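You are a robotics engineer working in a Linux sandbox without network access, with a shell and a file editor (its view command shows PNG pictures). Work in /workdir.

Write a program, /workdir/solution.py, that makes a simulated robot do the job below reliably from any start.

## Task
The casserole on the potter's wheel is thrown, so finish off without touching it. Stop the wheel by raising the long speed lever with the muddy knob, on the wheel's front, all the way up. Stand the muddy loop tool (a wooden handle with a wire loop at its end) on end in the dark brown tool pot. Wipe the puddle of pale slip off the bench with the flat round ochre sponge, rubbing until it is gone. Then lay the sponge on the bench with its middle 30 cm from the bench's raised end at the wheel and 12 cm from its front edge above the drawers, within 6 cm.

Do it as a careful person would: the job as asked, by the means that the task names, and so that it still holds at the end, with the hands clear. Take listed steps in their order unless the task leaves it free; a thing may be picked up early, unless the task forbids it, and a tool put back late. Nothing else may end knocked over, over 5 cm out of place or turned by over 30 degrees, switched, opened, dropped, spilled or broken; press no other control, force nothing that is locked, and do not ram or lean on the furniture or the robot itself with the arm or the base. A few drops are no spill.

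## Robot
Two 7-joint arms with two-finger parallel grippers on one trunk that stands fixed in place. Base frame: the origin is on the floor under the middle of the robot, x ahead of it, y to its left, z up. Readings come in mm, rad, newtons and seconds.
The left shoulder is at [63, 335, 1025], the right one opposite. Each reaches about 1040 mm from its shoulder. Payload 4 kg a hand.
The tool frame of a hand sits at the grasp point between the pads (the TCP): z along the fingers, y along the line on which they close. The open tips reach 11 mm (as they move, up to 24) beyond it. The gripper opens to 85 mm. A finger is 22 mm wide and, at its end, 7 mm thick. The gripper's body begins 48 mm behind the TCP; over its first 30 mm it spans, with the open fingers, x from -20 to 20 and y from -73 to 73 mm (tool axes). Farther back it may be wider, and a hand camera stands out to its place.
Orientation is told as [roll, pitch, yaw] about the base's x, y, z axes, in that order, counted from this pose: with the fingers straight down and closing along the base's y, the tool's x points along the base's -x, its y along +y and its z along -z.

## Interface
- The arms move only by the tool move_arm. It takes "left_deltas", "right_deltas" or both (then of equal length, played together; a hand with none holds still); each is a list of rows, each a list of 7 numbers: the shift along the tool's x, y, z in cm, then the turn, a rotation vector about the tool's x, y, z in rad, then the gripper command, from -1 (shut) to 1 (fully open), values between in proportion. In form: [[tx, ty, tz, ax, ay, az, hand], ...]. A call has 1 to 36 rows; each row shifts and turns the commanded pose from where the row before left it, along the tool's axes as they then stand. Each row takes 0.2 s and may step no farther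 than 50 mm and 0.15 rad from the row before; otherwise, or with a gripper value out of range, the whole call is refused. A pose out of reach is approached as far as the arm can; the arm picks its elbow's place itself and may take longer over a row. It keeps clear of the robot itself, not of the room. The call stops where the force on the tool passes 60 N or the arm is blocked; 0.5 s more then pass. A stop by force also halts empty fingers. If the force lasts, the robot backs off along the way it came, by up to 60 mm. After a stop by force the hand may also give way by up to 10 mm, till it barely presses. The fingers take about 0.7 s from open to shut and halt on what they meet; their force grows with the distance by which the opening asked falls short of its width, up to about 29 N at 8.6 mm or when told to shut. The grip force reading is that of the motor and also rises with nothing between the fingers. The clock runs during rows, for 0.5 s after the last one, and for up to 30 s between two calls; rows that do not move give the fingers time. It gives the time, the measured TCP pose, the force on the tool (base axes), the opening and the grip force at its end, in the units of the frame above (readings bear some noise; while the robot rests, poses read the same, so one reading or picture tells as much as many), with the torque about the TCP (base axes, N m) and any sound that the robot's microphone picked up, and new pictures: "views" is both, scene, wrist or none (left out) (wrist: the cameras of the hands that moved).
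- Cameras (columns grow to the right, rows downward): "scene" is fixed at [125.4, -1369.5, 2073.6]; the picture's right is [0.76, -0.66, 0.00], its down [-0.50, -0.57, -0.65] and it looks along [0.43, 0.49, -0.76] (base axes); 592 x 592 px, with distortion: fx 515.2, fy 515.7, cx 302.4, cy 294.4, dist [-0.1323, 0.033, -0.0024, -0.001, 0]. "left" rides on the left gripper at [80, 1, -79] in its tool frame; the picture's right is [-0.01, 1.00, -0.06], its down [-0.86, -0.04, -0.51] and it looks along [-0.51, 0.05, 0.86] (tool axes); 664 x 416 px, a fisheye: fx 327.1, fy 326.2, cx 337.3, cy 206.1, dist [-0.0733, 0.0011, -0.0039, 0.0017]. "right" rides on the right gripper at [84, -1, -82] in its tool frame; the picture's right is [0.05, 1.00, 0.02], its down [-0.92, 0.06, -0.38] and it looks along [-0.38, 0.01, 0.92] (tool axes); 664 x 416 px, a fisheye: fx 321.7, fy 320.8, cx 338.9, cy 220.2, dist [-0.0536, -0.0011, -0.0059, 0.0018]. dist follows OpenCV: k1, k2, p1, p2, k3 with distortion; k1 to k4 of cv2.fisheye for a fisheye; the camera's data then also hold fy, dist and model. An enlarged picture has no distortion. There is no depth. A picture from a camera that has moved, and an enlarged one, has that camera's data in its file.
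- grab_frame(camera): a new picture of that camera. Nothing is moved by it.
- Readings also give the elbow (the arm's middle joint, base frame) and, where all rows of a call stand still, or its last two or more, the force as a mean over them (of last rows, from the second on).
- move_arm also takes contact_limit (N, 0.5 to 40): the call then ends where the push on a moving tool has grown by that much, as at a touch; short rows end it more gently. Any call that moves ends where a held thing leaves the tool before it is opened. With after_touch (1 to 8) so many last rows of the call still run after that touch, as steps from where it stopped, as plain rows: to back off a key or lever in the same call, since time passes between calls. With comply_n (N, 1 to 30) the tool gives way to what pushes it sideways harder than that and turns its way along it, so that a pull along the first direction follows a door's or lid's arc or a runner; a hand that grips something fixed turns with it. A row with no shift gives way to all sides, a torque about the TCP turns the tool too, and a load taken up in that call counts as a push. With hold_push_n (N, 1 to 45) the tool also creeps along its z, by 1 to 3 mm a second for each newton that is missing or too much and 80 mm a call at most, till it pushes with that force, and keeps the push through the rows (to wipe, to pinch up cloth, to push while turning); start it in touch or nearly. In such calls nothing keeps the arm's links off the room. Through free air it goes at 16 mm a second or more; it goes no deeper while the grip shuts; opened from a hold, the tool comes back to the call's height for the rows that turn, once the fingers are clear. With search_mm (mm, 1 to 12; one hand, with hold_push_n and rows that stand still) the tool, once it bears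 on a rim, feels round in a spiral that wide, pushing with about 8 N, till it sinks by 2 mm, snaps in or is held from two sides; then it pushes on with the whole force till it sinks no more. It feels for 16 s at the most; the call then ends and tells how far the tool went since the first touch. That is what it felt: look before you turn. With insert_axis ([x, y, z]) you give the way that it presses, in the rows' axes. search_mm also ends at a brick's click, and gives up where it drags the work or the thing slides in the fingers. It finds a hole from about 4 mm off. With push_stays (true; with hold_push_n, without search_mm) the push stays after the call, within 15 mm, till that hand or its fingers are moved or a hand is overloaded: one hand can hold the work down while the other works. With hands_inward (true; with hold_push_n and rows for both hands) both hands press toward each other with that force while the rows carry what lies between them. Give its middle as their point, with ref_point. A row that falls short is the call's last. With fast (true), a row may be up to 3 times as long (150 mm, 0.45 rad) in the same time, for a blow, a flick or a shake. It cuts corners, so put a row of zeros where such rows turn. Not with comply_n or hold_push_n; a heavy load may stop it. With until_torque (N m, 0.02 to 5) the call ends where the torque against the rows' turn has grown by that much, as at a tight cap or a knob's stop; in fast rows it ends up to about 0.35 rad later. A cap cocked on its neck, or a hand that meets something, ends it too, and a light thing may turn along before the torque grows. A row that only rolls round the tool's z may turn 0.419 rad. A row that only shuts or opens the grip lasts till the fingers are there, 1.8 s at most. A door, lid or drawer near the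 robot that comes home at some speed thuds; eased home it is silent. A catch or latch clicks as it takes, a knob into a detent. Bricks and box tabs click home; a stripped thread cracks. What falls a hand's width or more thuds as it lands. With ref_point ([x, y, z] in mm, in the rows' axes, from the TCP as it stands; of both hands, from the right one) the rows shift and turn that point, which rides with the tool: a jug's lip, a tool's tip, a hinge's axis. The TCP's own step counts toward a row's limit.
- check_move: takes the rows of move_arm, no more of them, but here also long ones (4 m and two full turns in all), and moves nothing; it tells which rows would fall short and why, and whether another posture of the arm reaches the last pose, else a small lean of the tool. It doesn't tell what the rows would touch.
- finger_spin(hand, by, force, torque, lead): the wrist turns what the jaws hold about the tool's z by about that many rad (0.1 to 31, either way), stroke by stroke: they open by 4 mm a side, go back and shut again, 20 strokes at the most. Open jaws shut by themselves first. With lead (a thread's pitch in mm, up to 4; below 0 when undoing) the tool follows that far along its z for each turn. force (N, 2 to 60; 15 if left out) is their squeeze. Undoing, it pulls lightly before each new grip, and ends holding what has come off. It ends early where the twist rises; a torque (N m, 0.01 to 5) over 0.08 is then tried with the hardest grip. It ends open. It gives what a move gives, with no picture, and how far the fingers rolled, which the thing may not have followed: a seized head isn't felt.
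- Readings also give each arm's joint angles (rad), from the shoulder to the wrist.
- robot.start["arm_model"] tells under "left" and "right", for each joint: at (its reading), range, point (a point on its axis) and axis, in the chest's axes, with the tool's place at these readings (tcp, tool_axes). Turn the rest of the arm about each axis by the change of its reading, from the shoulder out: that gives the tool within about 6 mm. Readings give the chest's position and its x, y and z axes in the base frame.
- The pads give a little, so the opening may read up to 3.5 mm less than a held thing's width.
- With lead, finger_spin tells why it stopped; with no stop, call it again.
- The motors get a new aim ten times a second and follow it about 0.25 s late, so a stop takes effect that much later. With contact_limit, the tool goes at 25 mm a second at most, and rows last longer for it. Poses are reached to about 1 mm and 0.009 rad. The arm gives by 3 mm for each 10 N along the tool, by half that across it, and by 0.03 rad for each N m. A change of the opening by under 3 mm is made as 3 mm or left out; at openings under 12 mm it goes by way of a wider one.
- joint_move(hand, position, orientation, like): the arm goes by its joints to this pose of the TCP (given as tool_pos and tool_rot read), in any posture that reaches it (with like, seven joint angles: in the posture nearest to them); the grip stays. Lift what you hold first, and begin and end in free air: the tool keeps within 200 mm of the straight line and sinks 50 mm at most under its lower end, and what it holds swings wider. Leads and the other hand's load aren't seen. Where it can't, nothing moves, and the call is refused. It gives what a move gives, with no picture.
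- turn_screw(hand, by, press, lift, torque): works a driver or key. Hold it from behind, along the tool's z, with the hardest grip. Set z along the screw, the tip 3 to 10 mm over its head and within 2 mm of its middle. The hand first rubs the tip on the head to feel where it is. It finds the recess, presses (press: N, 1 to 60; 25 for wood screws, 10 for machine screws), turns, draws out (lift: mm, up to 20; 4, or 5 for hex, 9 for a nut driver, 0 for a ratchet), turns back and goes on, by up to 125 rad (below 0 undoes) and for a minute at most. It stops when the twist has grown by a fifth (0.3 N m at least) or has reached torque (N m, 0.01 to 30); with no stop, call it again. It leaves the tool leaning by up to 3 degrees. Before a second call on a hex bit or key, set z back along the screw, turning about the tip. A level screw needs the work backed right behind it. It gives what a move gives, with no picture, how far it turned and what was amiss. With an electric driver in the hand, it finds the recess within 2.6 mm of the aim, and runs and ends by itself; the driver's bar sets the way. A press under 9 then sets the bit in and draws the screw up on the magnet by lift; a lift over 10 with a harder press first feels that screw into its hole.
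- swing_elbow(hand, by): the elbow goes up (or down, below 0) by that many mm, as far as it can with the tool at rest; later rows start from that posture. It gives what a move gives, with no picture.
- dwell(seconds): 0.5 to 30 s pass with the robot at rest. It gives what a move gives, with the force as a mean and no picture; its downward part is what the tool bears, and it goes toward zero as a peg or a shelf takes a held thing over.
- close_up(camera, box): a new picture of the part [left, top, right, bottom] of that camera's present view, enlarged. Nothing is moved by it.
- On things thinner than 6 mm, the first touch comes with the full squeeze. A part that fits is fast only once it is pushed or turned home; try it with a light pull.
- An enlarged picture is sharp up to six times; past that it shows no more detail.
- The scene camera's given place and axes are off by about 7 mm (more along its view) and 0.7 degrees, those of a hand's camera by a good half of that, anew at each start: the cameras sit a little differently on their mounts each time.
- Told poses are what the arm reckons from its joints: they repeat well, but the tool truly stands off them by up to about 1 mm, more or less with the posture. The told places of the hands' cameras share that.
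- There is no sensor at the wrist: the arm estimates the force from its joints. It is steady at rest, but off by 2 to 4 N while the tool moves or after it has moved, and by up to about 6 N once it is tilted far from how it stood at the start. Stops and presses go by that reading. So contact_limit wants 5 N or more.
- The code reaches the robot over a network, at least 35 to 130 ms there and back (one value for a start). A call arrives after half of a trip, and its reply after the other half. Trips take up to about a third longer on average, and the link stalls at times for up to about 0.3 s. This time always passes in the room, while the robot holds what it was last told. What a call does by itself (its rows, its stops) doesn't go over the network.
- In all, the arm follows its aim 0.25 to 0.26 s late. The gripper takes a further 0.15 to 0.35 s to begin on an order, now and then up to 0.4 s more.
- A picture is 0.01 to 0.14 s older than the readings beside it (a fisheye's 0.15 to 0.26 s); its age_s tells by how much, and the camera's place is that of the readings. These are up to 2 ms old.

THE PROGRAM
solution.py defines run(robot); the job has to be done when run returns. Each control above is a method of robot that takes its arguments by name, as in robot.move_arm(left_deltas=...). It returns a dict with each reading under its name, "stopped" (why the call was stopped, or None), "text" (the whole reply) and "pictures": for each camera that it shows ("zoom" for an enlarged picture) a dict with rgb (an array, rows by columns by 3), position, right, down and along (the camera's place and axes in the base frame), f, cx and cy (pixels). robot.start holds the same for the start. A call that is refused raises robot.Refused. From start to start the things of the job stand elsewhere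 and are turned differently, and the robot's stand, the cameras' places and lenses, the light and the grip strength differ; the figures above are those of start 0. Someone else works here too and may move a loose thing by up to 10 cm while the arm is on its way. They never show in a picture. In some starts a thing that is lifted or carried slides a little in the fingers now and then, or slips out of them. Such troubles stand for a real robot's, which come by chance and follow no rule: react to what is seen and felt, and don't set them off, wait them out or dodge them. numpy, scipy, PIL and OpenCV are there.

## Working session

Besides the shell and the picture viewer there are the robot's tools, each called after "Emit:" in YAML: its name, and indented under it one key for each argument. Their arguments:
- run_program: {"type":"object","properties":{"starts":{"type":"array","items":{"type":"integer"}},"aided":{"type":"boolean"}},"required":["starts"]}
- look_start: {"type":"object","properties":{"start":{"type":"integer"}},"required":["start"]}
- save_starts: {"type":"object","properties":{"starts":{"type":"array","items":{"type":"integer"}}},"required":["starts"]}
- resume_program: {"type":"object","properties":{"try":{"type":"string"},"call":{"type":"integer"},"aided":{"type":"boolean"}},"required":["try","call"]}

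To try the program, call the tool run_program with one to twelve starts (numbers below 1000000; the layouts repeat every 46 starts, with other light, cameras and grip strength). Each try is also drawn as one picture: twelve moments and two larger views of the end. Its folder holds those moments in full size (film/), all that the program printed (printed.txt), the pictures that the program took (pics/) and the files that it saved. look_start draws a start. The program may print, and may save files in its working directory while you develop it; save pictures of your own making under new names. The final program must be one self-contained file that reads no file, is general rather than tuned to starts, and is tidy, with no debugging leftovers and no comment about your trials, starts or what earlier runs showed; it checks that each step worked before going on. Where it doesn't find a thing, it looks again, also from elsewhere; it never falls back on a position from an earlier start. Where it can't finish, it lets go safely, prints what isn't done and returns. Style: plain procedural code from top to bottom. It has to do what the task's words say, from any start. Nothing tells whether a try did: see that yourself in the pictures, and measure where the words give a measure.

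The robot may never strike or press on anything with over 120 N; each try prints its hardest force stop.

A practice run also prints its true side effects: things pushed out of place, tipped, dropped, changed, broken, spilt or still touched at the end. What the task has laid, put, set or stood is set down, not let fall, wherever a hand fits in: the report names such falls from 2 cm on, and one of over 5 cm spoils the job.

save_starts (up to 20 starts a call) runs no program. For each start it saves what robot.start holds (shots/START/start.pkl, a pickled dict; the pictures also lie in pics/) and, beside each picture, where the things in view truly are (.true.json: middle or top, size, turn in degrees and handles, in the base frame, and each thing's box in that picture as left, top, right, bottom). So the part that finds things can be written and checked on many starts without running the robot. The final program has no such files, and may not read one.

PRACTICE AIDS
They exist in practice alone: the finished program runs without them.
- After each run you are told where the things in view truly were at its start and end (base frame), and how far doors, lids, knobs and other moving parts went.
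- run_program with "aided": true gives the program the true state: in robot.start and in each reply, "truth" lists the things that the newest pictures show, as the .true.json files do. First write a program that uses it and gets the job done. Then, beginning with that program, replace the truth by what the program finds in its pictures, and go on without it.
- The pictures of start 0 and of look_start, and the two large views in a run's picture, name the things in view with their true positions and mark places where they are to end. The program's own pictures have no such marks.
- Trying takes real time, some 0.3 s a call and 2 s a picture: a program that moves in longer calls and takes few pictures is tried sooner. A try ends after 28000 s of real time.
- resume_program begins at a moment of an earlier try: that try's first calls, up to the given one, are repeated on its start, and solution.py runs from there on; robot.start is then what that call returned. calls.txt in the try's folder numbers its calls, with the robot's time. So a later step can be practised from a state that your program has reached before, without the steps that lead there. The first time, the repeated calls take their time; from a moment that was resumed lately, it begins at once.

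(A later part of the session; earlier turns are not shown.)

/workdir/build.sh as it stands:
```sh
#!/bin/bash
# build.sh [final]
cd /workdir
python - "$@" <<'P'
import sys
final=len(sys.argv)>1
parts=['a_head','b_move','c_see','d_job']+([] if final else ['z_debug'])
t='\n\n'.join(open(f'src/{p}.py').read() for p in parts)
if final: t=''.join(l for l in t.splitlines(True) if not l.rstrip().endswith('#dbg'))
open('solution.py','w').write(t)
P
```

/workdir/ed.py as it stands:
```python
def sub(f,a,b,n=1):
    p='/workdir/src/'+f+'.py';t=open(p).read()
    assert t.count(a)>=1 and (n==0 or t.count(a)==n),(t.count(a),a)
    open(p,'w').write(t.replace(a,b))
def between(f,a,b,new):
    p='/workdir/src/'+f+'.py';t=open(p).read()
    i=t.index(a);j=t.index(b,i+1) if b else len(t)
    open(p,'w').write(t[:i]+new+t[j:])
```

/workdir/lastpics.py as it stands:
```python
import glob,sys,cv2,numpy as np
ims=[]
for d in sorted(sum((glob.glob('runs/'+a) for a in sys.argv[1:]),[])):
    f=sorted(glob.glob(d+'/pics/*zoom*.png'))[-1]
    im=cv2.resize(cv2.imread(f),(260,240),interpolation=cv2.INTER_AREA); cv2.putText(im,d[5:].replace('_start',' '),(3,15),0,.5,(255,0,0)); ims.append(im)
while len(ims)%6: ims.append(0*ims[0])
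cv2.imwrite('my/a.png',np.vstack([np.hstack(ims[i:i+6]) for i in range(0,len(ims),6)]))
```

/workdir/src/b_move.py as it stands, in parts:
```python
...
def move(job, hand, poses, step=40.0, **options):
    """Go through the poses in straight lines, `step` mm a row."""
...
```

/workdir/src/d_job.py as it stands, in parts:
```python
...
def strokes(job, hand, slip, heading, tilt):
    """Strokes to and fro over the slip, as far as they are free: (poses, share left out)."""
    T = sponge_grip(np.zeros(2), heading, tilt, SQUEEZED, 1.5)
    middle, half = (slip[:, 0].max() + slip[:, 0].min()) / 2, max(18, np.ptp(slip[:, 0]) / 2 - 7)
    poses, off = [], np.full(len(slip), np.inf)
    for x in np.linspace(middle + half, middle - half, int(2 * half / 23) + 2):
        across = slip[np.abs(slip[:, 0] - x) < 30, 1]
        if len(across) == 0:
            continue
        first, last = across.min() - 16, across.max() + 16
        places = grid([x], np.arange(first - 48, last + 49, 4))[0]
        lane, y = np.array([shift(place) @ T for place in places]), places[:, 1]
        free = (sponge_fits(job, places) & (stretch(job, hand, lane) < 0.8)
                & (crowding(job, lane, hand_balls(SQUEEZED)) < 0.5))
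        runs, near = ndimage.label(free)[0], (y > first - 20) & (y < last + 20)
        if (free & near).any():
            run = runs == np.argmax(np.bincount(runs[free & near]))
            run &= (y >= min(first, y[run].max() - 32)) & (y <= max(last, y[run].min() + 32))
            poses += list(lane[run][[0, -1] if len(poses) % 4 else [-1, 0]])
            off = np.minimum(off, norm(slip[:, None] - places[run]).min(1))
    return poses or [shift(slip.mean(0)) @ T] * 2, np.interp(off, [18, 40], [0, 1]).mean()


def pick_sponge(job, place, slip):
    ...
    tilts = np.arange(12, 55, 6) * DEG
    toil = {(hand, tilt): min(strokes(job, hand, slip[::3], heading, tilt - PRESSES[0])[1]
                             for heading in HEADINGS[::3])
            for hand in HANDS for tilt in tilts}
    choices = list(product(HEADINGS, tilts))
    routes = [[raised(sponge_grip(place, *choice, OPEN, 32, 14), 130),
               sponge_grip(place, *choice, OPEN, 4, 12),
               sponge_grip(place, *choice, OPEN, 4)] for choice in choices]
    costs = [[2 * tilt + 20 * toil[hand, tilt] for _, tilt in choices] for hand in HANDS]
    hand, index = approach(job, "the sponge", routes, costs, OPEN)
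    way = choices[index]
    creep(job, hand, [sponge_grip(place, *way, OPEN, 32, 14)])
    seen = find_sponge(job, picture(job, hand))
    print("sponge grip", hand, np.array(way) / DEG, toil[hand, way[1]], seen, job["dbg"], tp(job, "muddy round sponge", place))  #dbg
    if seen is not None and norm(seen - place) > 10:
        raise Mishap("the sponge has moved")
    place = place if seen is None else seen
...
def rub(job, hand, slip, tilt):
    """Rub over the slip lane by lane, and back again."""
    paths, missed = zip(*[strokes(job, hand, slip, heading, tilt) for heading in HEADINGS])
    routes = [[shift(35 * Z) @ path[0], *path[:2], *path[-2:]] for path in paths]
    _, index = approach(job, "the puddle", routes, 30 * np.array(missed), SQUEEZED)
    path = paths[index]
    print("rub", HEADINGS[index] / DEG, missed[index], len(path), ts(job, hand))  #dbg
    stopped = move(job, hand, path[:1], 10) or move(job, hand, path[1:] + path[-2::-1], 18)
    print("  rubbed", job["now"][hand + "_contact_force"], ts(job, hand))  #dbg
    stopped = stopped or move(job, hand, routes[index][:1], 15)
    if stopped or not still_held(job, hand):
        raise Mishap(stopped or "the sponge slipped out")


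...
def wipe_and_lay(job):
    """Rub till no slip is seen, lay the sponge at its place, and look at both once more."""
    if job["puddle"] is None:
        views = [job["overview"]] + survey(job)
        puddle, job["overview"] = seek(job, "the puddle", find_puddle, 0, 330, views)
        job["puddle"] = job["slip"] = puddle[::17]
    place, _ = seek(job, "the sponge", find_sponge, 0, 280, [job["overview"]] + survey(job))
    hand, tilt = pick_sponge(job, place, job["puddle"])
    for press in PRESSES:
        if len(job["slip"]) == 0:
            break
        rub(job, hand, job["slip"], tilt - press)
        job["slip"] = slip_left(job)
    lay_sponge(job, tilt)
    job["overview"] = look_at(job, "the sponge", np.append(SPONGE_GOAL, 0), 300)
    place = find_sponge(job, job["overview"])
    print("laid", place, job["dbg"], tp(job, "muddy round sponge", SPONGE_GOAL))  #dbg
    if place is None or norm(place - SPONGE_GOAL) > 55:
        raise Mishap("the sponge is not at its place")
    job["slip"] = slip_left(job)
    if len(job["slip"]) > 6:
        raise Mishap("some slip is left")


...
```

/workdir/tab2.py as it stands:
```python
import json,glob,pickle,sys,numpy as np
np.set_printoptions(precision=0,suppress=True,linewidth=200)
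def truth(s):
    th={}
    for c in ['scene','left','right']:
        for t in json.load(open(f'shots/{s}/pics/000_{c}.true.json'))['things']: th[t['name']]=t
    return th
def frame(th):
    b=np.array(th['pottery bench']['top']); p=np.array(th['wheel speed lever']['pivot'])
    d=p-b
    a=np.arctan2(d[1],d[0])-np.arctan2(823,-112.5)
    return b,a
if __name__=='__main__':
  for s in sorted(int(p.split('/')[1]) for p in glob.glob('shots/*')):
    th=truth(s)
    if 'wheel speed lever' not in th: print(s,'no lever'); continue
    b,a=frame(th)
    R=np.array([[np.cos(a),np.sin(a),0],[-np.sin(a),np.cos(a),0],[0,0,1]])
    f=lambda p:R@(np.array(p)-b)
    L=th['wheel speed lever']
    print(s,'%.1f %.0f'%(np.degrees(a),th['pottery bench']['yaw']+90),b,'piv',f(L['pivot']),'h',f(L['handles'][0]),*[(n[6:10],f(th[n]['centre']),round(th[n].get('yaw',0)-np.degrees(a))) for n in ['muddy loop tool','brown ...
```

View /workdir/my/a.png

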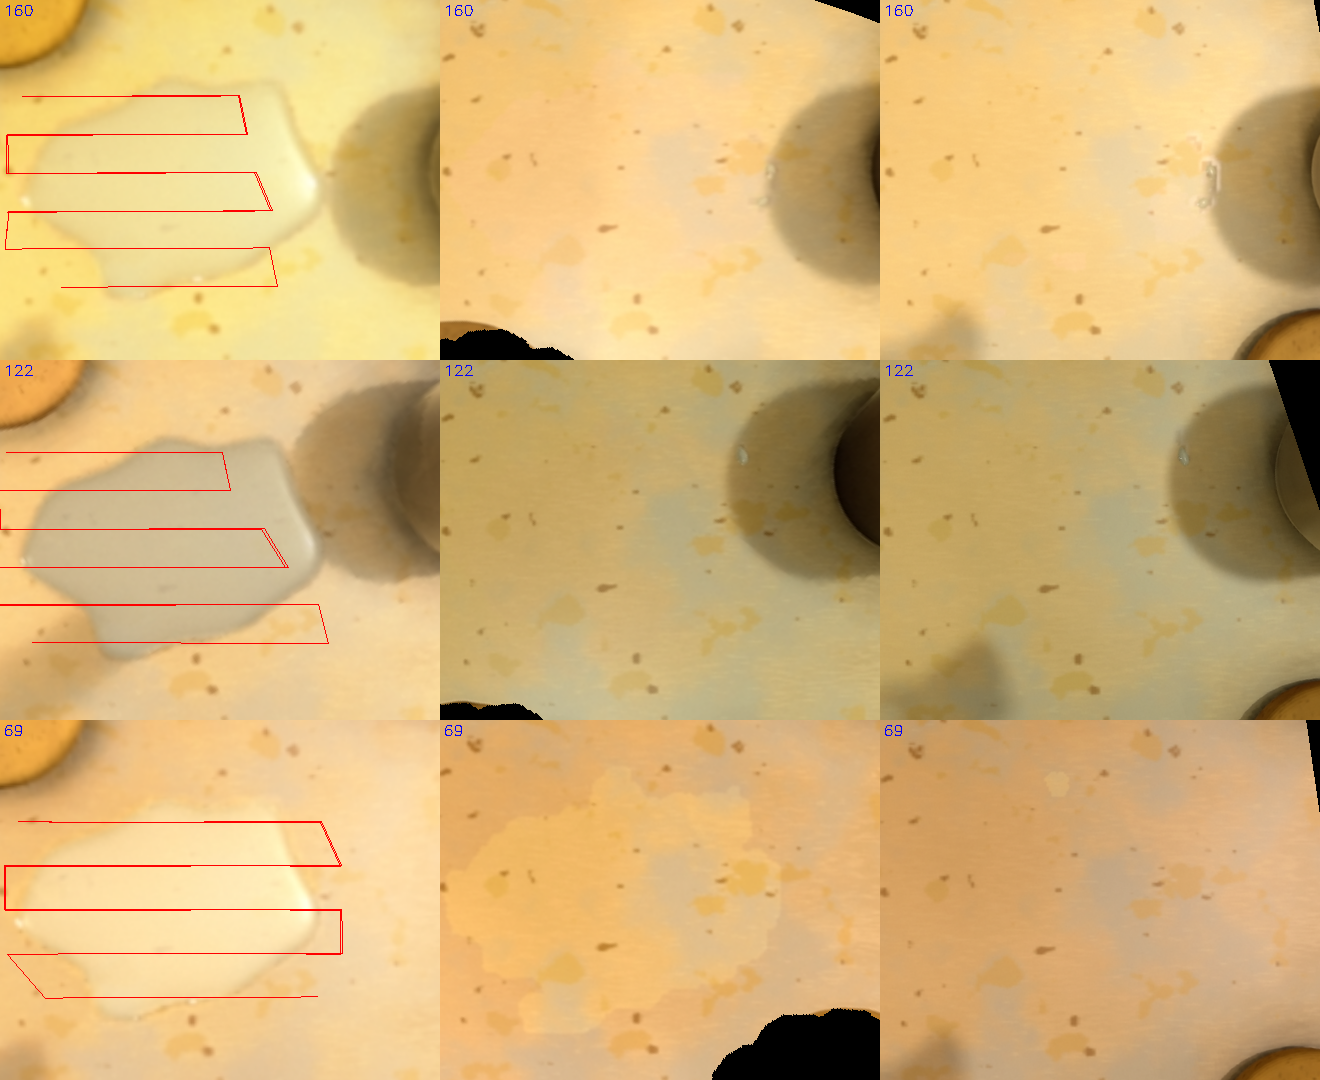

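```bash
cd /workdir && python - <<'E'
from ed import *
sub('d_job','''as far as they are free: (poses, share left out)."""''','''as far as they are free: (poses, shortfall to 1)."""''')
sub('d_job','''np.interp(off, [18, 40], [0, 1]).mean()''','''np.interp(off, [14, 40], [0, 1]).mean() ** 0.5''')
sub('d_job','20 * toil[hand, tilt]','10 * toil[hand, tilt]')
sub('d_job','30 * np.array(missed)','15 * np.array(missed)')
sub('d_job','''    """Rub over the slip lane by lane, and back again."""''','''    """Rub over the slip lane by lane, and back again with the turns at the other ends."""''')
sub('d_job','''    stopped = move(job, hand, path[:1], 10) or move(job, hand, path[1:] + path[-2::-1], 18)
''','''    back = [T for first in range(len(path) - 2, -1, -2) for T in path[first:first + 2]]
    stopped = move(job, hand, path[:1], 10) or move(job, hand, path[1:] + back, 18)
''')
sub('d_job','''    if len(job["slip"]) > 6:''','''    if len(job["slip"]) > min(6, 2 * job["attempt"]):''')
E
(for s in 160 122 31; do python mock.py -v $s | grep -E "sponge grip|^rub|the puddle [lr]|DONE|FAIL"; done > my/m1.txt & for s in 17 5 77; do python mock.py -v $s | grep -E "sponge grip|^rub|the puddle [lr]|DONE|FAIL"; done; wait; cat my/m1.txt) | cut -c1-120
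```

```text
   approach the puddle right  0.2
sponge grip right [30. 12.] 0.0 [328. -82.]  
   approach the puddle right  0.6
rub -10.0 0.0 12 
17 DONE
   approach the puddle right  0.2
sponge grip right [20. 30.] 0.0 [328. -81.]  
   approach the puddle right  0.6
rub -20.0 0.0 12 
5 DONE loop 6.9
   approach the puddle right  0.6
sponge grip left [-70.  30.] 0.0 [327. -81.]  
   approach the puddle left  1.9
rub -70.0 0.0 12 
77 DONE
   approach the puddle right  0.0
sponge grip right [20. 12.] 0.0 [327. -81.]  
   approach the puddle right  1.6
rub -29.999999999999996 0.0 12 
160 DONE
   approach the puddle right  0.2
sponge grip right [20. 18.] 0.08095820147417952 [328. -81.]  
   approach the puddle right  1.9
rub 0.0 0.08582830526435663 12 
122 DONE
   approach the puddle right  0.3
sponge grip right [20. 24.] 0.0 [328. -82.]  
   approach the puddle right  0.6
rub 0.0 0.0 12 
31 DONE
```

```bash
cd /workdir && ./build.sh && python -c "
print([46*(20+i)+l for i,l in enumerate((3,7,8,13,14,16,17,18,21,24))], [46*(31+i)+l for i,l in enumerate((25,26,27,28,29,31,32,33,0,5,30,22))])"
```

```text
[923, 973, 1020, 1071, 1118, 1166, 1213, 1260, 1309, 1358] [1451, 1498, 1545, 1592, 1639, 1687, 1734, 1781, 1794, 1845, 1916, 1954]
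```

Emit:
run_program:
  starts: [160,122,923,973,1020,1071,1118,1166,1213,1260,1309,1358]
  aided: true

```text
start 160: the program ran to its end; ended at 258 s after 117 calls; force stops 0; side effects: none; picture: runs/028_start160/film.png
truly, at the start (base frame, mm): wheel speed lever middle [668.0, 201.0, 534.0], turned to 20.0 degrees (shut 0.0, open 30.0); muddy loop tool middle [405.0, -242.0, 714.0], turned -85.0 degrees; brown tool pot middle [595.0, -316.0, 764.0], turned 9.0 degrees; muddy round sponge middle [713.0, -71.0, 718.0]; pottery bench top [678.0, -669.0, 706.0], turned -95.0 degrees; middle-sized clay ball middle [736.0, -302.0, 737.0]; wet clay dab middle [687.0, 2.0, 719.0]; pointed wooden rib middle [767.0, -141.0, 709.0], turned -95.0 degrees
truly, at the end (base frame, mm): wheel speed lever middle [668.0, 195.0, 547.0], turned to 0.0 degrees (shut 0.0, open 30.0); muddy loop tool middle [608.0, -332.0, 777.0], turned 133.0 degrees; brown tool pot middle [595.0, -316.0, 764.0], turned 9.0 degrees; muddy round sponge middle [487.0, -268.0, 718.0]; pottery bench top [678.0, -669.0, 706.0], turned -95.0 degrees
truly, parts that move: wheel speed lever turns from 0 (shut) to 30 (open) degrees: 20 at the start, -0 to 20 on the way, 0 at the end; wheel head turns from 0 (shut) to 360 (open) degrees: 24293.4 at the start, 24293.4 to 32873.1 on the way, 32873.1 at the end; wheel power switch turns from 0 (shut) to 24 (open) degrees: 24 at the start, 24 to 24 on the way, 24 at the end; wheel reverse switch turns from 0 (shut) to 24 (open) degrees: -0 at the start, -0 to -0 on the way, -0 at the end; calliper leg turns from 0 (shut) to 70 (open) degrees: 0 at the start, 0 to 0 on the way, 0 at the end; top bench drawer slides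 from 0 (shut) to 360 (open) mm: 0 at the start, 0 to 0 on the way, 0 at the end; banding wheel top turns from 0 (shut) to 360 (open) degrees: -0 at the start, -0 to -0 on the way, -0 at the end
Done.

start 122: the program ran to its end; ended at 246 s after 113 calls; force stops 0; side effects: none; picture: runs/028_start122/film.png
truly, at the start (base frame, mm): wheel speed lever middle [696.0, 84.0, 534.0], turned to 20.0 degrees (shut 0.0, open 30.0); muddy loop tool middle [528.0, -389.0, 714.0], turned 121.0 degrees; brown tool pot middle [675.0, -419.0, 764.0], turned 78.0 degrees; muddy round sponge middle [753.0, -186.0, 718.0]; pottery bench top [743.0, -785.0, 706.0], turned -93.0 degrees
truly, at the end (base frame, mm): wheel speed lever middle [696.0, 78.0, 548.0], turned to 0.0 degrees (shut 0.0, open 30.0); muddy loop tool middle [686.0, -408.0, 775.0], turned -136.0 degrees; brown tool pot middle [675.0, -419.0, 764.0], turned 78.0 degrees; muddy round sponge middle [534.0, -391.0, 718.0]; pottery bench top [743.0, -785.0, 706.0], turned -93.0 degrees
truly, parts that move: wheel speed lever turns from 0 (shut) to 30 (open) degrees: 20 at the start, -0 to 20 on the way, 0 at the end; wheel head turns from 0 (shut) to 360 (open) degrees: 25333.5 at the start, 25333.5 to 33577.8 on the way, 33577.8 at the end; wheel power switch turns from 0 (shut) to 24 (open) degrees: 24 at the start, 24 to 24 on the way, 24 at the end; wheel reverse switch turns from 0 (shut) to 24 (open) degrees: -0 at the start, -0 to -0 on the way, -0 at the end; calliper leg turns from 0 (shut) to 70 (open) degrees: 0 at the start, 0 to 0 on the way, 0 at the end; top bench drawer slides from 0 (shut) to 360 (open) mm: 0 at the start, 0 to 0 on the way, 0 at the end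; middle bench drawer slides from 0 (shut) to 360 (open) mm: 0 at the start, 0 to 0 on the way, 0 at the end; banding wheel top turns from 0 (shut) to 360 (open) degrees: -0 at the start, -0 to -0 on the way, -0 at the end
Done.

start 923: the program ran to its end; ended at 243 s after 114 calls; force stops 0; side effects: none; picture: runs/028_start923/film.png
truly, at the start (base frame, mm): wheel speed lever middle [639.0, 116.0, 545.0], turned to 20.0 degrees (shut 0.0, open 30.0); muddy loop tool middle [425.0, -337.0, 725.0], turned 55.0 degrees; brown tool pot middle [557.0, -479.0, 775.0], turned 59.0 degrees; muddy round sponge middle [682.0, -156.0, 729.0]; pottery bench top [641.0, -754.0, 717.0], turned -96.0 degrees; middle-sized clay ball middle [702.0, -387.0, 748.0]; wet clay dab middle [656.0, -83.0, 730.0]; pointed wooden rib middle [735.0, -226.0, 720.0], turned -96.0 degrees; small clay lump middle [792.0, -212.0, 731.0]; plaster block middle [796.0, -289.0, 734.0], turned -107.0 degrees
truly, at the end (base frame, mm): wheel speed lever middle [639.0, 111.0, 558.0], turned to 0.0 degrees (shut 0.0, open 30.0); muddy loop tool middle [562.0, -503.0, 789.0], turned 112.0 degrees; brown tool pot middle [557.0, -479.0, 775.0], turned 59.0 degrees; muddy round sponge middle [454.0, -351.0, 729.0]; pottery bench top [641.0, -754.0, 717.0], turned -96.0 degrees
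truly, parts that move: wheel speed lever turns from 0 (shut) to 30 (open) degrees: 20 at the start, -0 to 20 on the way, 0 at the end; wheel head turns from 0 (shut) to 360 (open) degrees: 23758.3 at the start, 23758.3 to 32013.1 on the way, 32013.1 at the end; wheel power switch turns from 0 (shut) to 24 (open) degrees: 24 at the start, 24 to 24 on the way, 24 at the end; wheel reverse switch turns from 0 (shut) to 24 (open) degrees: -0 at the start, -0 to -0 on the way, -0 at the end; calliper leg turns from 0 (shut) to 70 (open) degrees: 0 at the start, 0 to 0 on the way, 0 at the end; banding wheel top turns from 0 (shut) to 360 (open) degrees: -0 at the start, -0 to -0 on the way, -0 at the end
Done.

start 973: the program ran to its end; ended at 259 s after 122 calls; force stops 0; side effects: none; picture: runs/028_start973/film.png
truly, at the start (base frame, mm): wheel speed lever middle [703.0, 174.0, 547.0], turned to 20.0 degrees (shut 0.0, open 30.0); muddy loop tool middle [439.0, -316.0, 727.0], turned -120.0 degrees; brown tool pot middle [610.0, -345.0, 777.0], turned 69.0 degrees; muddy round sponge middle [750.0, -98.0, 731.0]; pottery bench top [718.0, -696.0, 720.0], turned -95.0 degrees
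truly, at the end (base frame, mm): wheel speed lever middle [703.0, 169.0, 561.0], turned to 0.0 degrees (shut 0.0, open 30.0); muddy loop tool middle [611.0, -326.0, 790.0], turned -87.0 degrees; brown tool pot middle [610.0, -345.0, 777.0], turned 69.0 degrees; muddy round sponge middle [514.0, -281.0, 731.0]; pottery bench top [718.0, -696.0, 720.0], turned -95.0 degrees
truly, parts that move: wheel speed lever turns from 0 (shut) to 30 (open) degrees: 20 at the start, -0 to 20 on the way, 0 at the end; wheel head turns from 0 (shut) to 360 (open) degrees: 26366.8 at the start, 26366.8 to 34563.3 on the way, 34563.3 at the end; wheel power switch turns from 0 (shut) to 24 (open) degrees: 24 at the start, 24 to 24 on the way, 24 at the end; wheel reverse switch turns from 0 (shut) to 24 (open) degrees: -0 at the start, -0 to -0 on the way, -0 at the end; calliper leg turns from 0 (shut) to 70 (open) degrees: 0 at the start, 0 to 0 on the way, 0 at the end; top bench drawer slides from 0 (shut) to 360 (open) mm: 0 at the start, 0 to 0 on the way, 0 at the end; banding wheel top turns from 0 (shut) to 360 (open) degrees: -0 at the start, -0 to -0 on the way, -0 at the end
Done.

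start 1020: the program ran to its end; ended at 239 s after 113 calls; force stops 0; side effects: none; picture: runs/028_start1020/film.png
truly, at the start (base frame, mm): wheel speed lever middle [758.0, 113.0, 534.0], turned to 20.0 degrees (shut 0.0, open 30.0); muddy loop tool middle [599.0, -369.0, 714.0], turned 97.0 degrees; brown tool pot middle [765.0, -398.0, 764.0], turned 63.0 degrees; muddy round sponge middle [831.0, -153.0, 718.0]; pottery bench top [860.0, -751.0, 706.0], turned -89.0 degrees
truly, at the end (base frame, mm): wheel speed lever middle [758.0, 107.0, 548.0], turned to 0.0 degrees (shut 0.0, open 30.0); muddy loop tool middle [784.0, -396.0, 777.0], turned -176.0 degrees; brown tool pot middle [765.0, -398.0, 764.0], turned 63.0 degrees; muddy round sponge middle [627.0, -370.0, 718.0]; pottery bench top [860.0, -751.0, 706.0], turned -89.0 degrees
truly, parts that move: wheel speed lever turns from 0 (shut) to 30 (open) degrees: 20 at the start, -0 to 20 on the way, 0 at the end; wheel head turns from 0 (shut) to 360 (open) degrees: 26433.6 at the start, 26433.6 to 34714.7 on the way, 34714.7 at the end; wheel power switch turns from 0 (shut) to 24 (open) degrees: 24 at the start, 24 to 24 on the way, 24 at the end; wheel reverse switch turns from 0 (shut) to 24 (open) degrees: -0 at the start, -0 to -0 on the way, -0 at the end; calliper leg turns from 0 (shut) to 70 (open) degrees: 0 at the start, 0 to 0 on the way, 0 at the end; top bench drawer slides from 0 (shut) to 360 (open) mm: 0 at the start, 0 to 0 on the way, 0 at the end; banding wheel top turns from 0 (shut) to 360 (open) degrees: -0 at the start, -0 to -0 on the way, -0 at the end; middle bench drawer slides from 0 (shut) to 360 (open) mm: 0 at the start, 0 to 0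 on the way, 0 at the end
Done.

start 1071: the program ran to its end; ended at 288 s after 132 calls; force stops 0; side effects: none; picture: runs/028_start1071/film.png
truly, at the start (base frame, mm): wheel speed lever middle [535.0, 156.0, 541.0], turned to 20.0 degrees (shut 0.0, open 30.0); muddy loop tool middle [753.0, -318.0, 722.0], turned 2.0 degrees; brown tool pot middle [948.0, -280.0, 772.0], turned -114.0 degrees; muddy round sponge middle [773.0, 17.0, 726.0]; pottery bench top [1212.0, -390.0, 714.0], turned -45.0 degrees; wet clay casserole middle [639.0, 352.0, 762.0]
truly, at the end (base frame, mm): wheel speed lever middle [538.0, 152.0, 555.0], turned to 0.0 degrees (shut 0.0, open 30.0); muddy loop tool middle [964.0, -281.0, 784.0], turned 179.0 degrees; brown tool pot middle [948.0, -280.0, 772.0], turned -114.0 degrees; muddy round sponge middle [785.0, -279.0, 726.0]; pottery bench top [1212.0, -390.0, 714.0], turned -45.0 degrees
truly, parts that move: wheel speed lever turns from 0 (shut) to 30 (open) degrees: 20 at the start, -0 to 20 on the way, 0 at the end; wheel head turns from 0 (shut) to 360 (open) degrees: 28335.6 at the start, 28335.6 to 36352.8 on the way, 36352.8 at the end; wheel power switch turns from 0 (shut) to 24 (open) degrees: 24 at the start, 24 to 24 on the way, 24 at the end; wheel reverse switch turns from 0 (shut) to 24 (open) degrees: -0 at the start, -0 to -0 on the way, -0 at the end; top bench drawer slides from 0 (shut) to 360 (open) mm: 0 at the start, 0 to 0 on the way, 0 at the end; calliper leg turns from 0 (shut) to 70 (open) degrees: 0 at the start, 0 to 0 on the way, 0 at the end; middle bench drawer slides from 0 (shut) to 360 (open) mm: 0 at the start, 0 to 0 on the way, 0 at the end; banding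 wheel top turns from 0 (shut) to 360 (open) degrees: -0 at the start, -0 to -0 on the way, -0 at the end
The attempt failed: the loop tool has moved
Done.

start 1118: the program ran to its end; ended at 259 s after 114 calls; force stops 0; side effects: none; picture: runs/028_start1118/film.png
truly, at the start (base frame, mm): wheel speed lever middle [723.0, 119.0, 542.0], turned to 20.0 degrees (shut 0.0, open 30.0); muddy loop tool middle [560.0, -301.0, 722.0], turned 78.0 degrees; brown tool pot middle [621.0, -480.0, 773.0], turned 72.0 degrees; muddy round sponge middle [774.0, -152.0, 727.0]; pottery bench top [754.0, -750.0, 715.0], turned -94.0 degrees
truly, at the end (base frame, mm): wheel speed lever middle [722.0, 114.0, 556.0], turned to 0.0 degrees (shut 0.0, open 30.0); muddy loop tool middle [624.0, -500.0, 785.0], turned 105.0 degrees; brown tool pot middle [621.0, -480.0, 773.0], turned 72.0 degrees; muddy round sponge middle [551.0, -354.0, 726.0]; pottery bench top [754.0, -750.0, 715.0], turned -94.0 degrees
truly, parts that move: wheel speed lever turns from 0 (shut) to 30 (open) degrees: 20 at the start, -0 to 20 on the way, 0 at the end; wheel head turns from 0 (shut) to 360 (open) degrees: 29948.7 at the start, 29948.7 to 38080.7 on the way, 38080.7 at the end; wheel power switch turns from 0 (shut) to 24 (open) degrees: 24 at the start, 24 to 24 on the way, 24 at the end; wheel reverse switch turns from 0 (shut) to 24 (open) degrees: -0 at the start, -0 to -0 on the way, -0 at the end; calliper leg turns from 0 (shut) to 70 (open) degrees: 0 at the start, 0 to 0 on the way, 0 at the end; banding wheel top turns from 0 (shut) to 360 (open) degrees: -0 at the start, -0 to -0 on the way, -0 at the end
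Done.

start 1166: the program ran to its end; ended at 249 s after 111 calls; force stops 0; side effects: none; picture: runs/028_start1166/film.png
truly, at the start (base frame, mm): wheel speed lever middle [787.0, -356.0, 533.0], turned to 20.0 degrees (shut 0.0, open 30.0); muddy loop tool middle [347.0, -550.0, 713.0], turned 140.0 degrees; brown tool pot middle [383.0, -712.0, 763.0], turned 26.0 degrees; muddy round sponge middle [649.0, -595.0, 717.0]; pottery bench top [243.0, -1035.0, 706.0], turned -135.0 degrees; middle-sized clay ball middle [520.0, -788.0, 737.0]
truly, at the end (base frame, mm): wheel speed lever middle [783.0, -360.0, 547.0], turned to 0.0 degrees (shut 0.0, open 30.0); muddy loop tool middle [396.0, -694.0, 777.0], turned -122.0 degrees; brown tool pot middle [383.0, -712.0, 763.0], turned 26.0 degrees; muddy round sponge middle [350.0, -600.0, 717.0]; pottery bench top [243.0, -1035.0, 706.0], turned -135.0 degrees
truly, parts that move: wheel speed lever turns from 0 (shut) to 30 (open) degrees: 20 at the start, -0 to 20 on the way, 0 at the end; wheel head turns from 0 (shut) to 360 (open) degrees: 32906.1 at the start, 32906.1 to 41265.2 on the way, 41265.2 at the end; wheel power switch turns from 0 (shut) to 24 (open) degrees: 24 at the start, 24 to 24 on the way, 24 at the end; wheel reverse switch turns from 0 (shut) to 24 (open) degrees: -0 at the start, -0 to -0 on the way, -0 at the end; calliper leg turns from 0 (shut) to 70 (open) degrees: 0 at the start, 0 to 0 on the way, 0 at the end; top bench drawer slides from 0 (shut) to 360 (open) mm: 0 at the start, 0 to 0 on the way, 0 at the end; middle bench drawer slides from 0 (shut) to 360 (open) mm: 0 at the start, 0 to 0 on the way, 0 at the end; banding wheel top turns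 from 0 (shut) to 360 (open) degrees: -0 at the start, -0 to -0 on the way, -0 at the end
Done.

start 1213: the program ran to its end; ended at 262 s after 122 calls; force stops 0; side effects: none; picture: runs/028_start1213/film.png
truly, at the start (base frame, mm): wheel speed lever middle [605.0, 239.0, 541.0], turned to 20.0 degrees (shut 0.0, open 30.0); muddy loop tool middle [422.0, -300.0, 721.0], turned -28.0 degrees; brown tool pot middle [565.0, -323.0, 771.0], turned 93.0 degrees; muddy round sponge middle [683.0, -26.0, 725.0]; pottery bench top [719.0, -623.0, 714.0], turned -89.0 degrees; wet clay dab middle [648.0, 43.0, 726.0]; middle-sized clay ball middle [732.0, -252.0, 744.0]
truly, at the end (base frame, mm): wheel speed lever middle [606.0, 234.0, 555.0], turned to 0.0 degrees (shut 0.0, open 30.0); muddy loop tool middle [564.0, -338.0, 782.0], turned 84.0 degrees; brown tool pot middle [565.0, -323.0, 771.0], turned 93.0 degrees; muddy round sponge middle [479.0, -246.0, 725.0]; pottery bench top [719.0, -623.0, 714.0], turned -89.0 degrees
truly, parts that move: wheel speed lever turns from 0 (shut) to 30 (open) degrees: 20 at the start, -0 to 20 on the way, 0 at the end; wheel head turns from 0 (shut) to 360 (open) degrees: 21811.5 at the start, 21811.5 to 29726.2 on the way, 29726.2 at the end; wheel power switch turns from 0 (shut) to 24 (open) degrees: 24 at the start, 24 to 24 on the way, 24 at the end; wheel reverse switch turns from 0 (shut) to 24 (open) degrees: -0 at the start, -0 to -0 on the way, -0 at the end; calliper leg turns from 0 (shut) to 70 (open) degrees: 0 at the start, 0 to 0 on the way, 0 at the end; top bench drawer slides from 0 (shut) to 360 (open) mm: 0 at the start, 0 to 0 on the way, 0 at the end; banding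 wheel top turns from 0 (shut) to 360 (open) degrees: -0 at the start, -0 to -0 on the way, -0 at the end; middle bench drawer slides from 0 (shut) to 360 (open) mm: 0 at the start, 0 to 0 on the way, 0 at the end
Done.

start 1260: the program ran to its end; ended at 258 s after 114 calls; force stops 0; side effects: none; picture: runs/028_start1260/film.png
truly, at the start (base frame, mm): wheel speed lever middle [864.0, 231.0, 535.0], turned to 20.0 degrees (shut 0.0, open 30.0); muddy loop tool middle [747.0, -287.0, 715.0], turned -83.0 degrees; brown tool pot middle [880.0, -344.0, 765.0], turned 179.0 degrees; muddy round sponge middle [960.0, -28.0, 719.0]; pottery bench top [1039.0, -621.0, 707.0], turned -85.0 degrees
truly, at the end (base frame, mm): wheel speed lever middle [865.0, 226.0, 548.0], turned to 0.0 degrees (shut 0.0, open 30.0); muddy loop tool middle [897.0, -335.0, 777.0], turned -150.0 degrees; brown tool pot middle [880.0, -344.0, 765.0], turned 179.0 degrees; muddy round sponge middle [765.0, -262.0, 719.0]; pottery bench top [1039.0, -621.0, 707.0], turned -85.0 degrees
truly, parts that move: wheel speed lever turns from 0 (shut) to 30 (open) degrees: 20 at the start, -0 to 20 on the way, 0 at the end; wheel head turns from 0 (shut) to 360 (open) degrees: 34159.2 at the start, 34159.2 to 43388.1 on the way, 43388.1 at the end; wheel power switch turns from 0 (shut) to 24 (open) degrees: 24 at the start, 24 to 24 on the way, 24 at the end; wheel reverse switch turns from 0 (shut) to 24 (open) degrees: -0 at the start, -0 to -0 on the way, -0 at the end; top bench drawer slides from 0 (shut) to 360 (open) mm: 0 at the start, 0 to 0 on the way, 0 at the end; calliper leg turns from 0 (shut) to 70 (open) degrees: 0 at the start, 0 to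 0 on the way, 0 at the end; banding wheel top turns from 0 (shut) to 360 (open) degrees: -0 at the start, -0 to -0 on the way, -0 at the end; middle bench drawer slides from 0 (shut) to 360 (open) mm: 0 at the start, 0 to 0 on the way, 0 at the end
Done.

start 1309: the program ran to its end; ended at 253 s after 114 calls; force stops 0; side effects: none; picture: runs/028_start1309/film.png
truly, at the start (base frame, mm): wheel speed lever middle [611.0, 138.0, 534.0], turned to 20.0 degrees (shut 0.0, open 30.0); muddy loop tool middle [493.0, -323.0, 715.0], turned 0.0 degrees; brown tool pot middle [607.0, -469.0, 765.0], turned 4.0 degrees; muddy round sponge middle [699.0, -124.0, 719.0]; pottery bench top [758.0, -719.0, 707.0], turned -86.0 degrees; wet clay dab middle [662.0, -56.0, 720.0]; middle-sized clay ball middle [757.0, -348.0, 738.0]
truly, at the end (base frame, mm): wheel speed lever middle [612.0, 133.0, 548.0], turned to 0.0 degrees (shut 0.0, open 30.0); muddy loop tool middle [606.0, -453.0, 776.0], turned -87.0 degrees; brown tool pot middle [607.0, -469.0, 765.0], turned 4.0 degrees; muddy round sponge middle [512.0, -354.0, 719.0]; pottery bench top [758.0, -719.0, 707.0], turned -86.0 degrees
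truly, parts that move: wheel speed lever turns from 0 (shut) to 30 (open) degrees: 20 at the start, -0 to 20 on the way, 0 at the end; wheel head turns from 0 (shut) to 360 (open) degrees: 27526 at the start, 27526 to 35327.1 on the way, 35327.1 at the end; wheel power switch turns from 0 (shut) to 24 (open) degrees: 24 at the start, 24 to 24 on the way, 24 at the end; wheel reverse switch turns from 0 (shut) to 24 (open) degrees: -0 at the start, -0 to -0 on the way, -0 at the end; calliper leg turns from 0 (shut) to 70 (open) degrees: 0 at the start, 0 to 0 on the way, 0 at the end; top bench drawer slides from 0 (shut) to 360 (open) mm: 0 at the start, 0 to 0 on the way, 0 at the end; middle bench drawer slides from 0 (shut) to 360 (open) mm: 0 at the start, 0 to 0 on the way, 0 at the end; banding wheel top turns from 0 (shut) to 360 (open) degrees: -0 at the start, -0 to -0 on the way, -0 at the end
Done.

start 1358: the program ran to its end; ended at 249 s after 117 calls; force stops 0; side effects: none; picture: runs/028_start1358/film.png
truly, at the start (base frame, mm): wheel speed lever middle [664.0, 133.0, 548.0], turned to 20.0 degrees (shut 0.0, open 30.0); muddy loop tool middle [432.0, -352.0, 728.0], turned 16.0 degrees; brown tool pot middle [602.0, -410.0, 778.0], turned 146.0 degrees; muddy round sponge middle [705.0, -139.0, 732.0]; pottery bench top [662.0, -737.0, 721.0], turned -96.0 degrees
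truly, at the end (base frame, mm): wheel speed lever middle [664.0, 128.0, 562.0], turned to 0.0 degrees (shut 0.0, open 30.0); muddy loop tool middle [609.0, -425.0, 790.0], turned 113.0 degrees; brown tool pot middle [602.0, -410.0, 778.0], turned 146.0 degrees; muddy round sponge middle [475.0, -332.0, 732.0]; pottery bench top [662.0, -737.0, 721.0], turned -96.0 degrees
truly, parts that move: wheel speed lever turns from 0 (shut) to 30 (open) degrees: 20 at the start, -0 to 20 on the way, 0 at the end; wheel head turns from 0 (shut) to 360 (open) degrees: 25222.1 at the start, 25222.1 to 33262.2 on the way, 33262.2 at the end; wheel power switch turns from 0 (shut) to 24 (open) degrees: 24 at the start, 24 to 24 on the way, 24 at the end; wheel reverse switch turns from 0 (shut) to 24 (open) degrees: -0 at the start, -0 to -0 on the way, -0 at the end; calliper leg turns from 0 (shut) to 70 (open) degrees: 0 at the start, 0 to 0 on the way, 0 at the end; top bench drawer slides from 0 (shut) to 360 (open) mm: 0 at the start, 0 to 0 on the way, 0 at the end; banding wheel top turns from 0 (shut) to 360 (open) degrees: -0 at the start, -0 to -0 on the way, -0 at the end; middle bench drawer slides from 0 (shut) to 360 (open) mm: 0 at the start, 0 to 0 on the way, 0 at the end
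Done.
```

```bash
cd /workdir && ls && cat build.sh && python lastpics.py '028*' && ls runs 2>/dev/null | tail -20
```

```text
build.sh
bx.sh
ed.py
geo.py
head0.py
kt.py
lastpics.py
lg.py
mk_tool.py
mock.py
mockall.sh
mont.py
my
o.sh
pics
pm.py
pt.py
pv.py
runs
shots
solution.py
src
start0
t1.py
t10.py
t11.py
t12.py
t13.py
t14.py
t15.py
t16.py
t17.py
t18.py
t19.py
t2.py
t20.py
t21.py
t22.py
t3.py
t4.py
t5.py
t6.py
t7.py
t8.py
t9.py
t_cal.py
tab.py
tab2.py
td.py
tr.py
why.py
#!/bin/bash
# build.sh [final]
cd /workdir
python - "$@" <<'P'
import sys
final=len(sys.argv)>1
parts=['a_head','b_move','c_see','d_job']+([] if final else ['z_debug'])
t='\n\n'.join(open(f'src/{p}.py').read() for p in parts)
if final: t=''.join(l for l in t.splitlines(True) if not l.rstrip().endswith('#dbg'))
open('solution.py','w').write(t)
P
027_start510
027_start52
027_start562
027_start609
027_start659
027_start709
027_start756
027_start97
028_start1020
028_start1071
028_start1118
028_start1166
028_start1213
028_start122
028_start1260
028_start1309
028_start1358
028_start160
028_start923
028_start973
```

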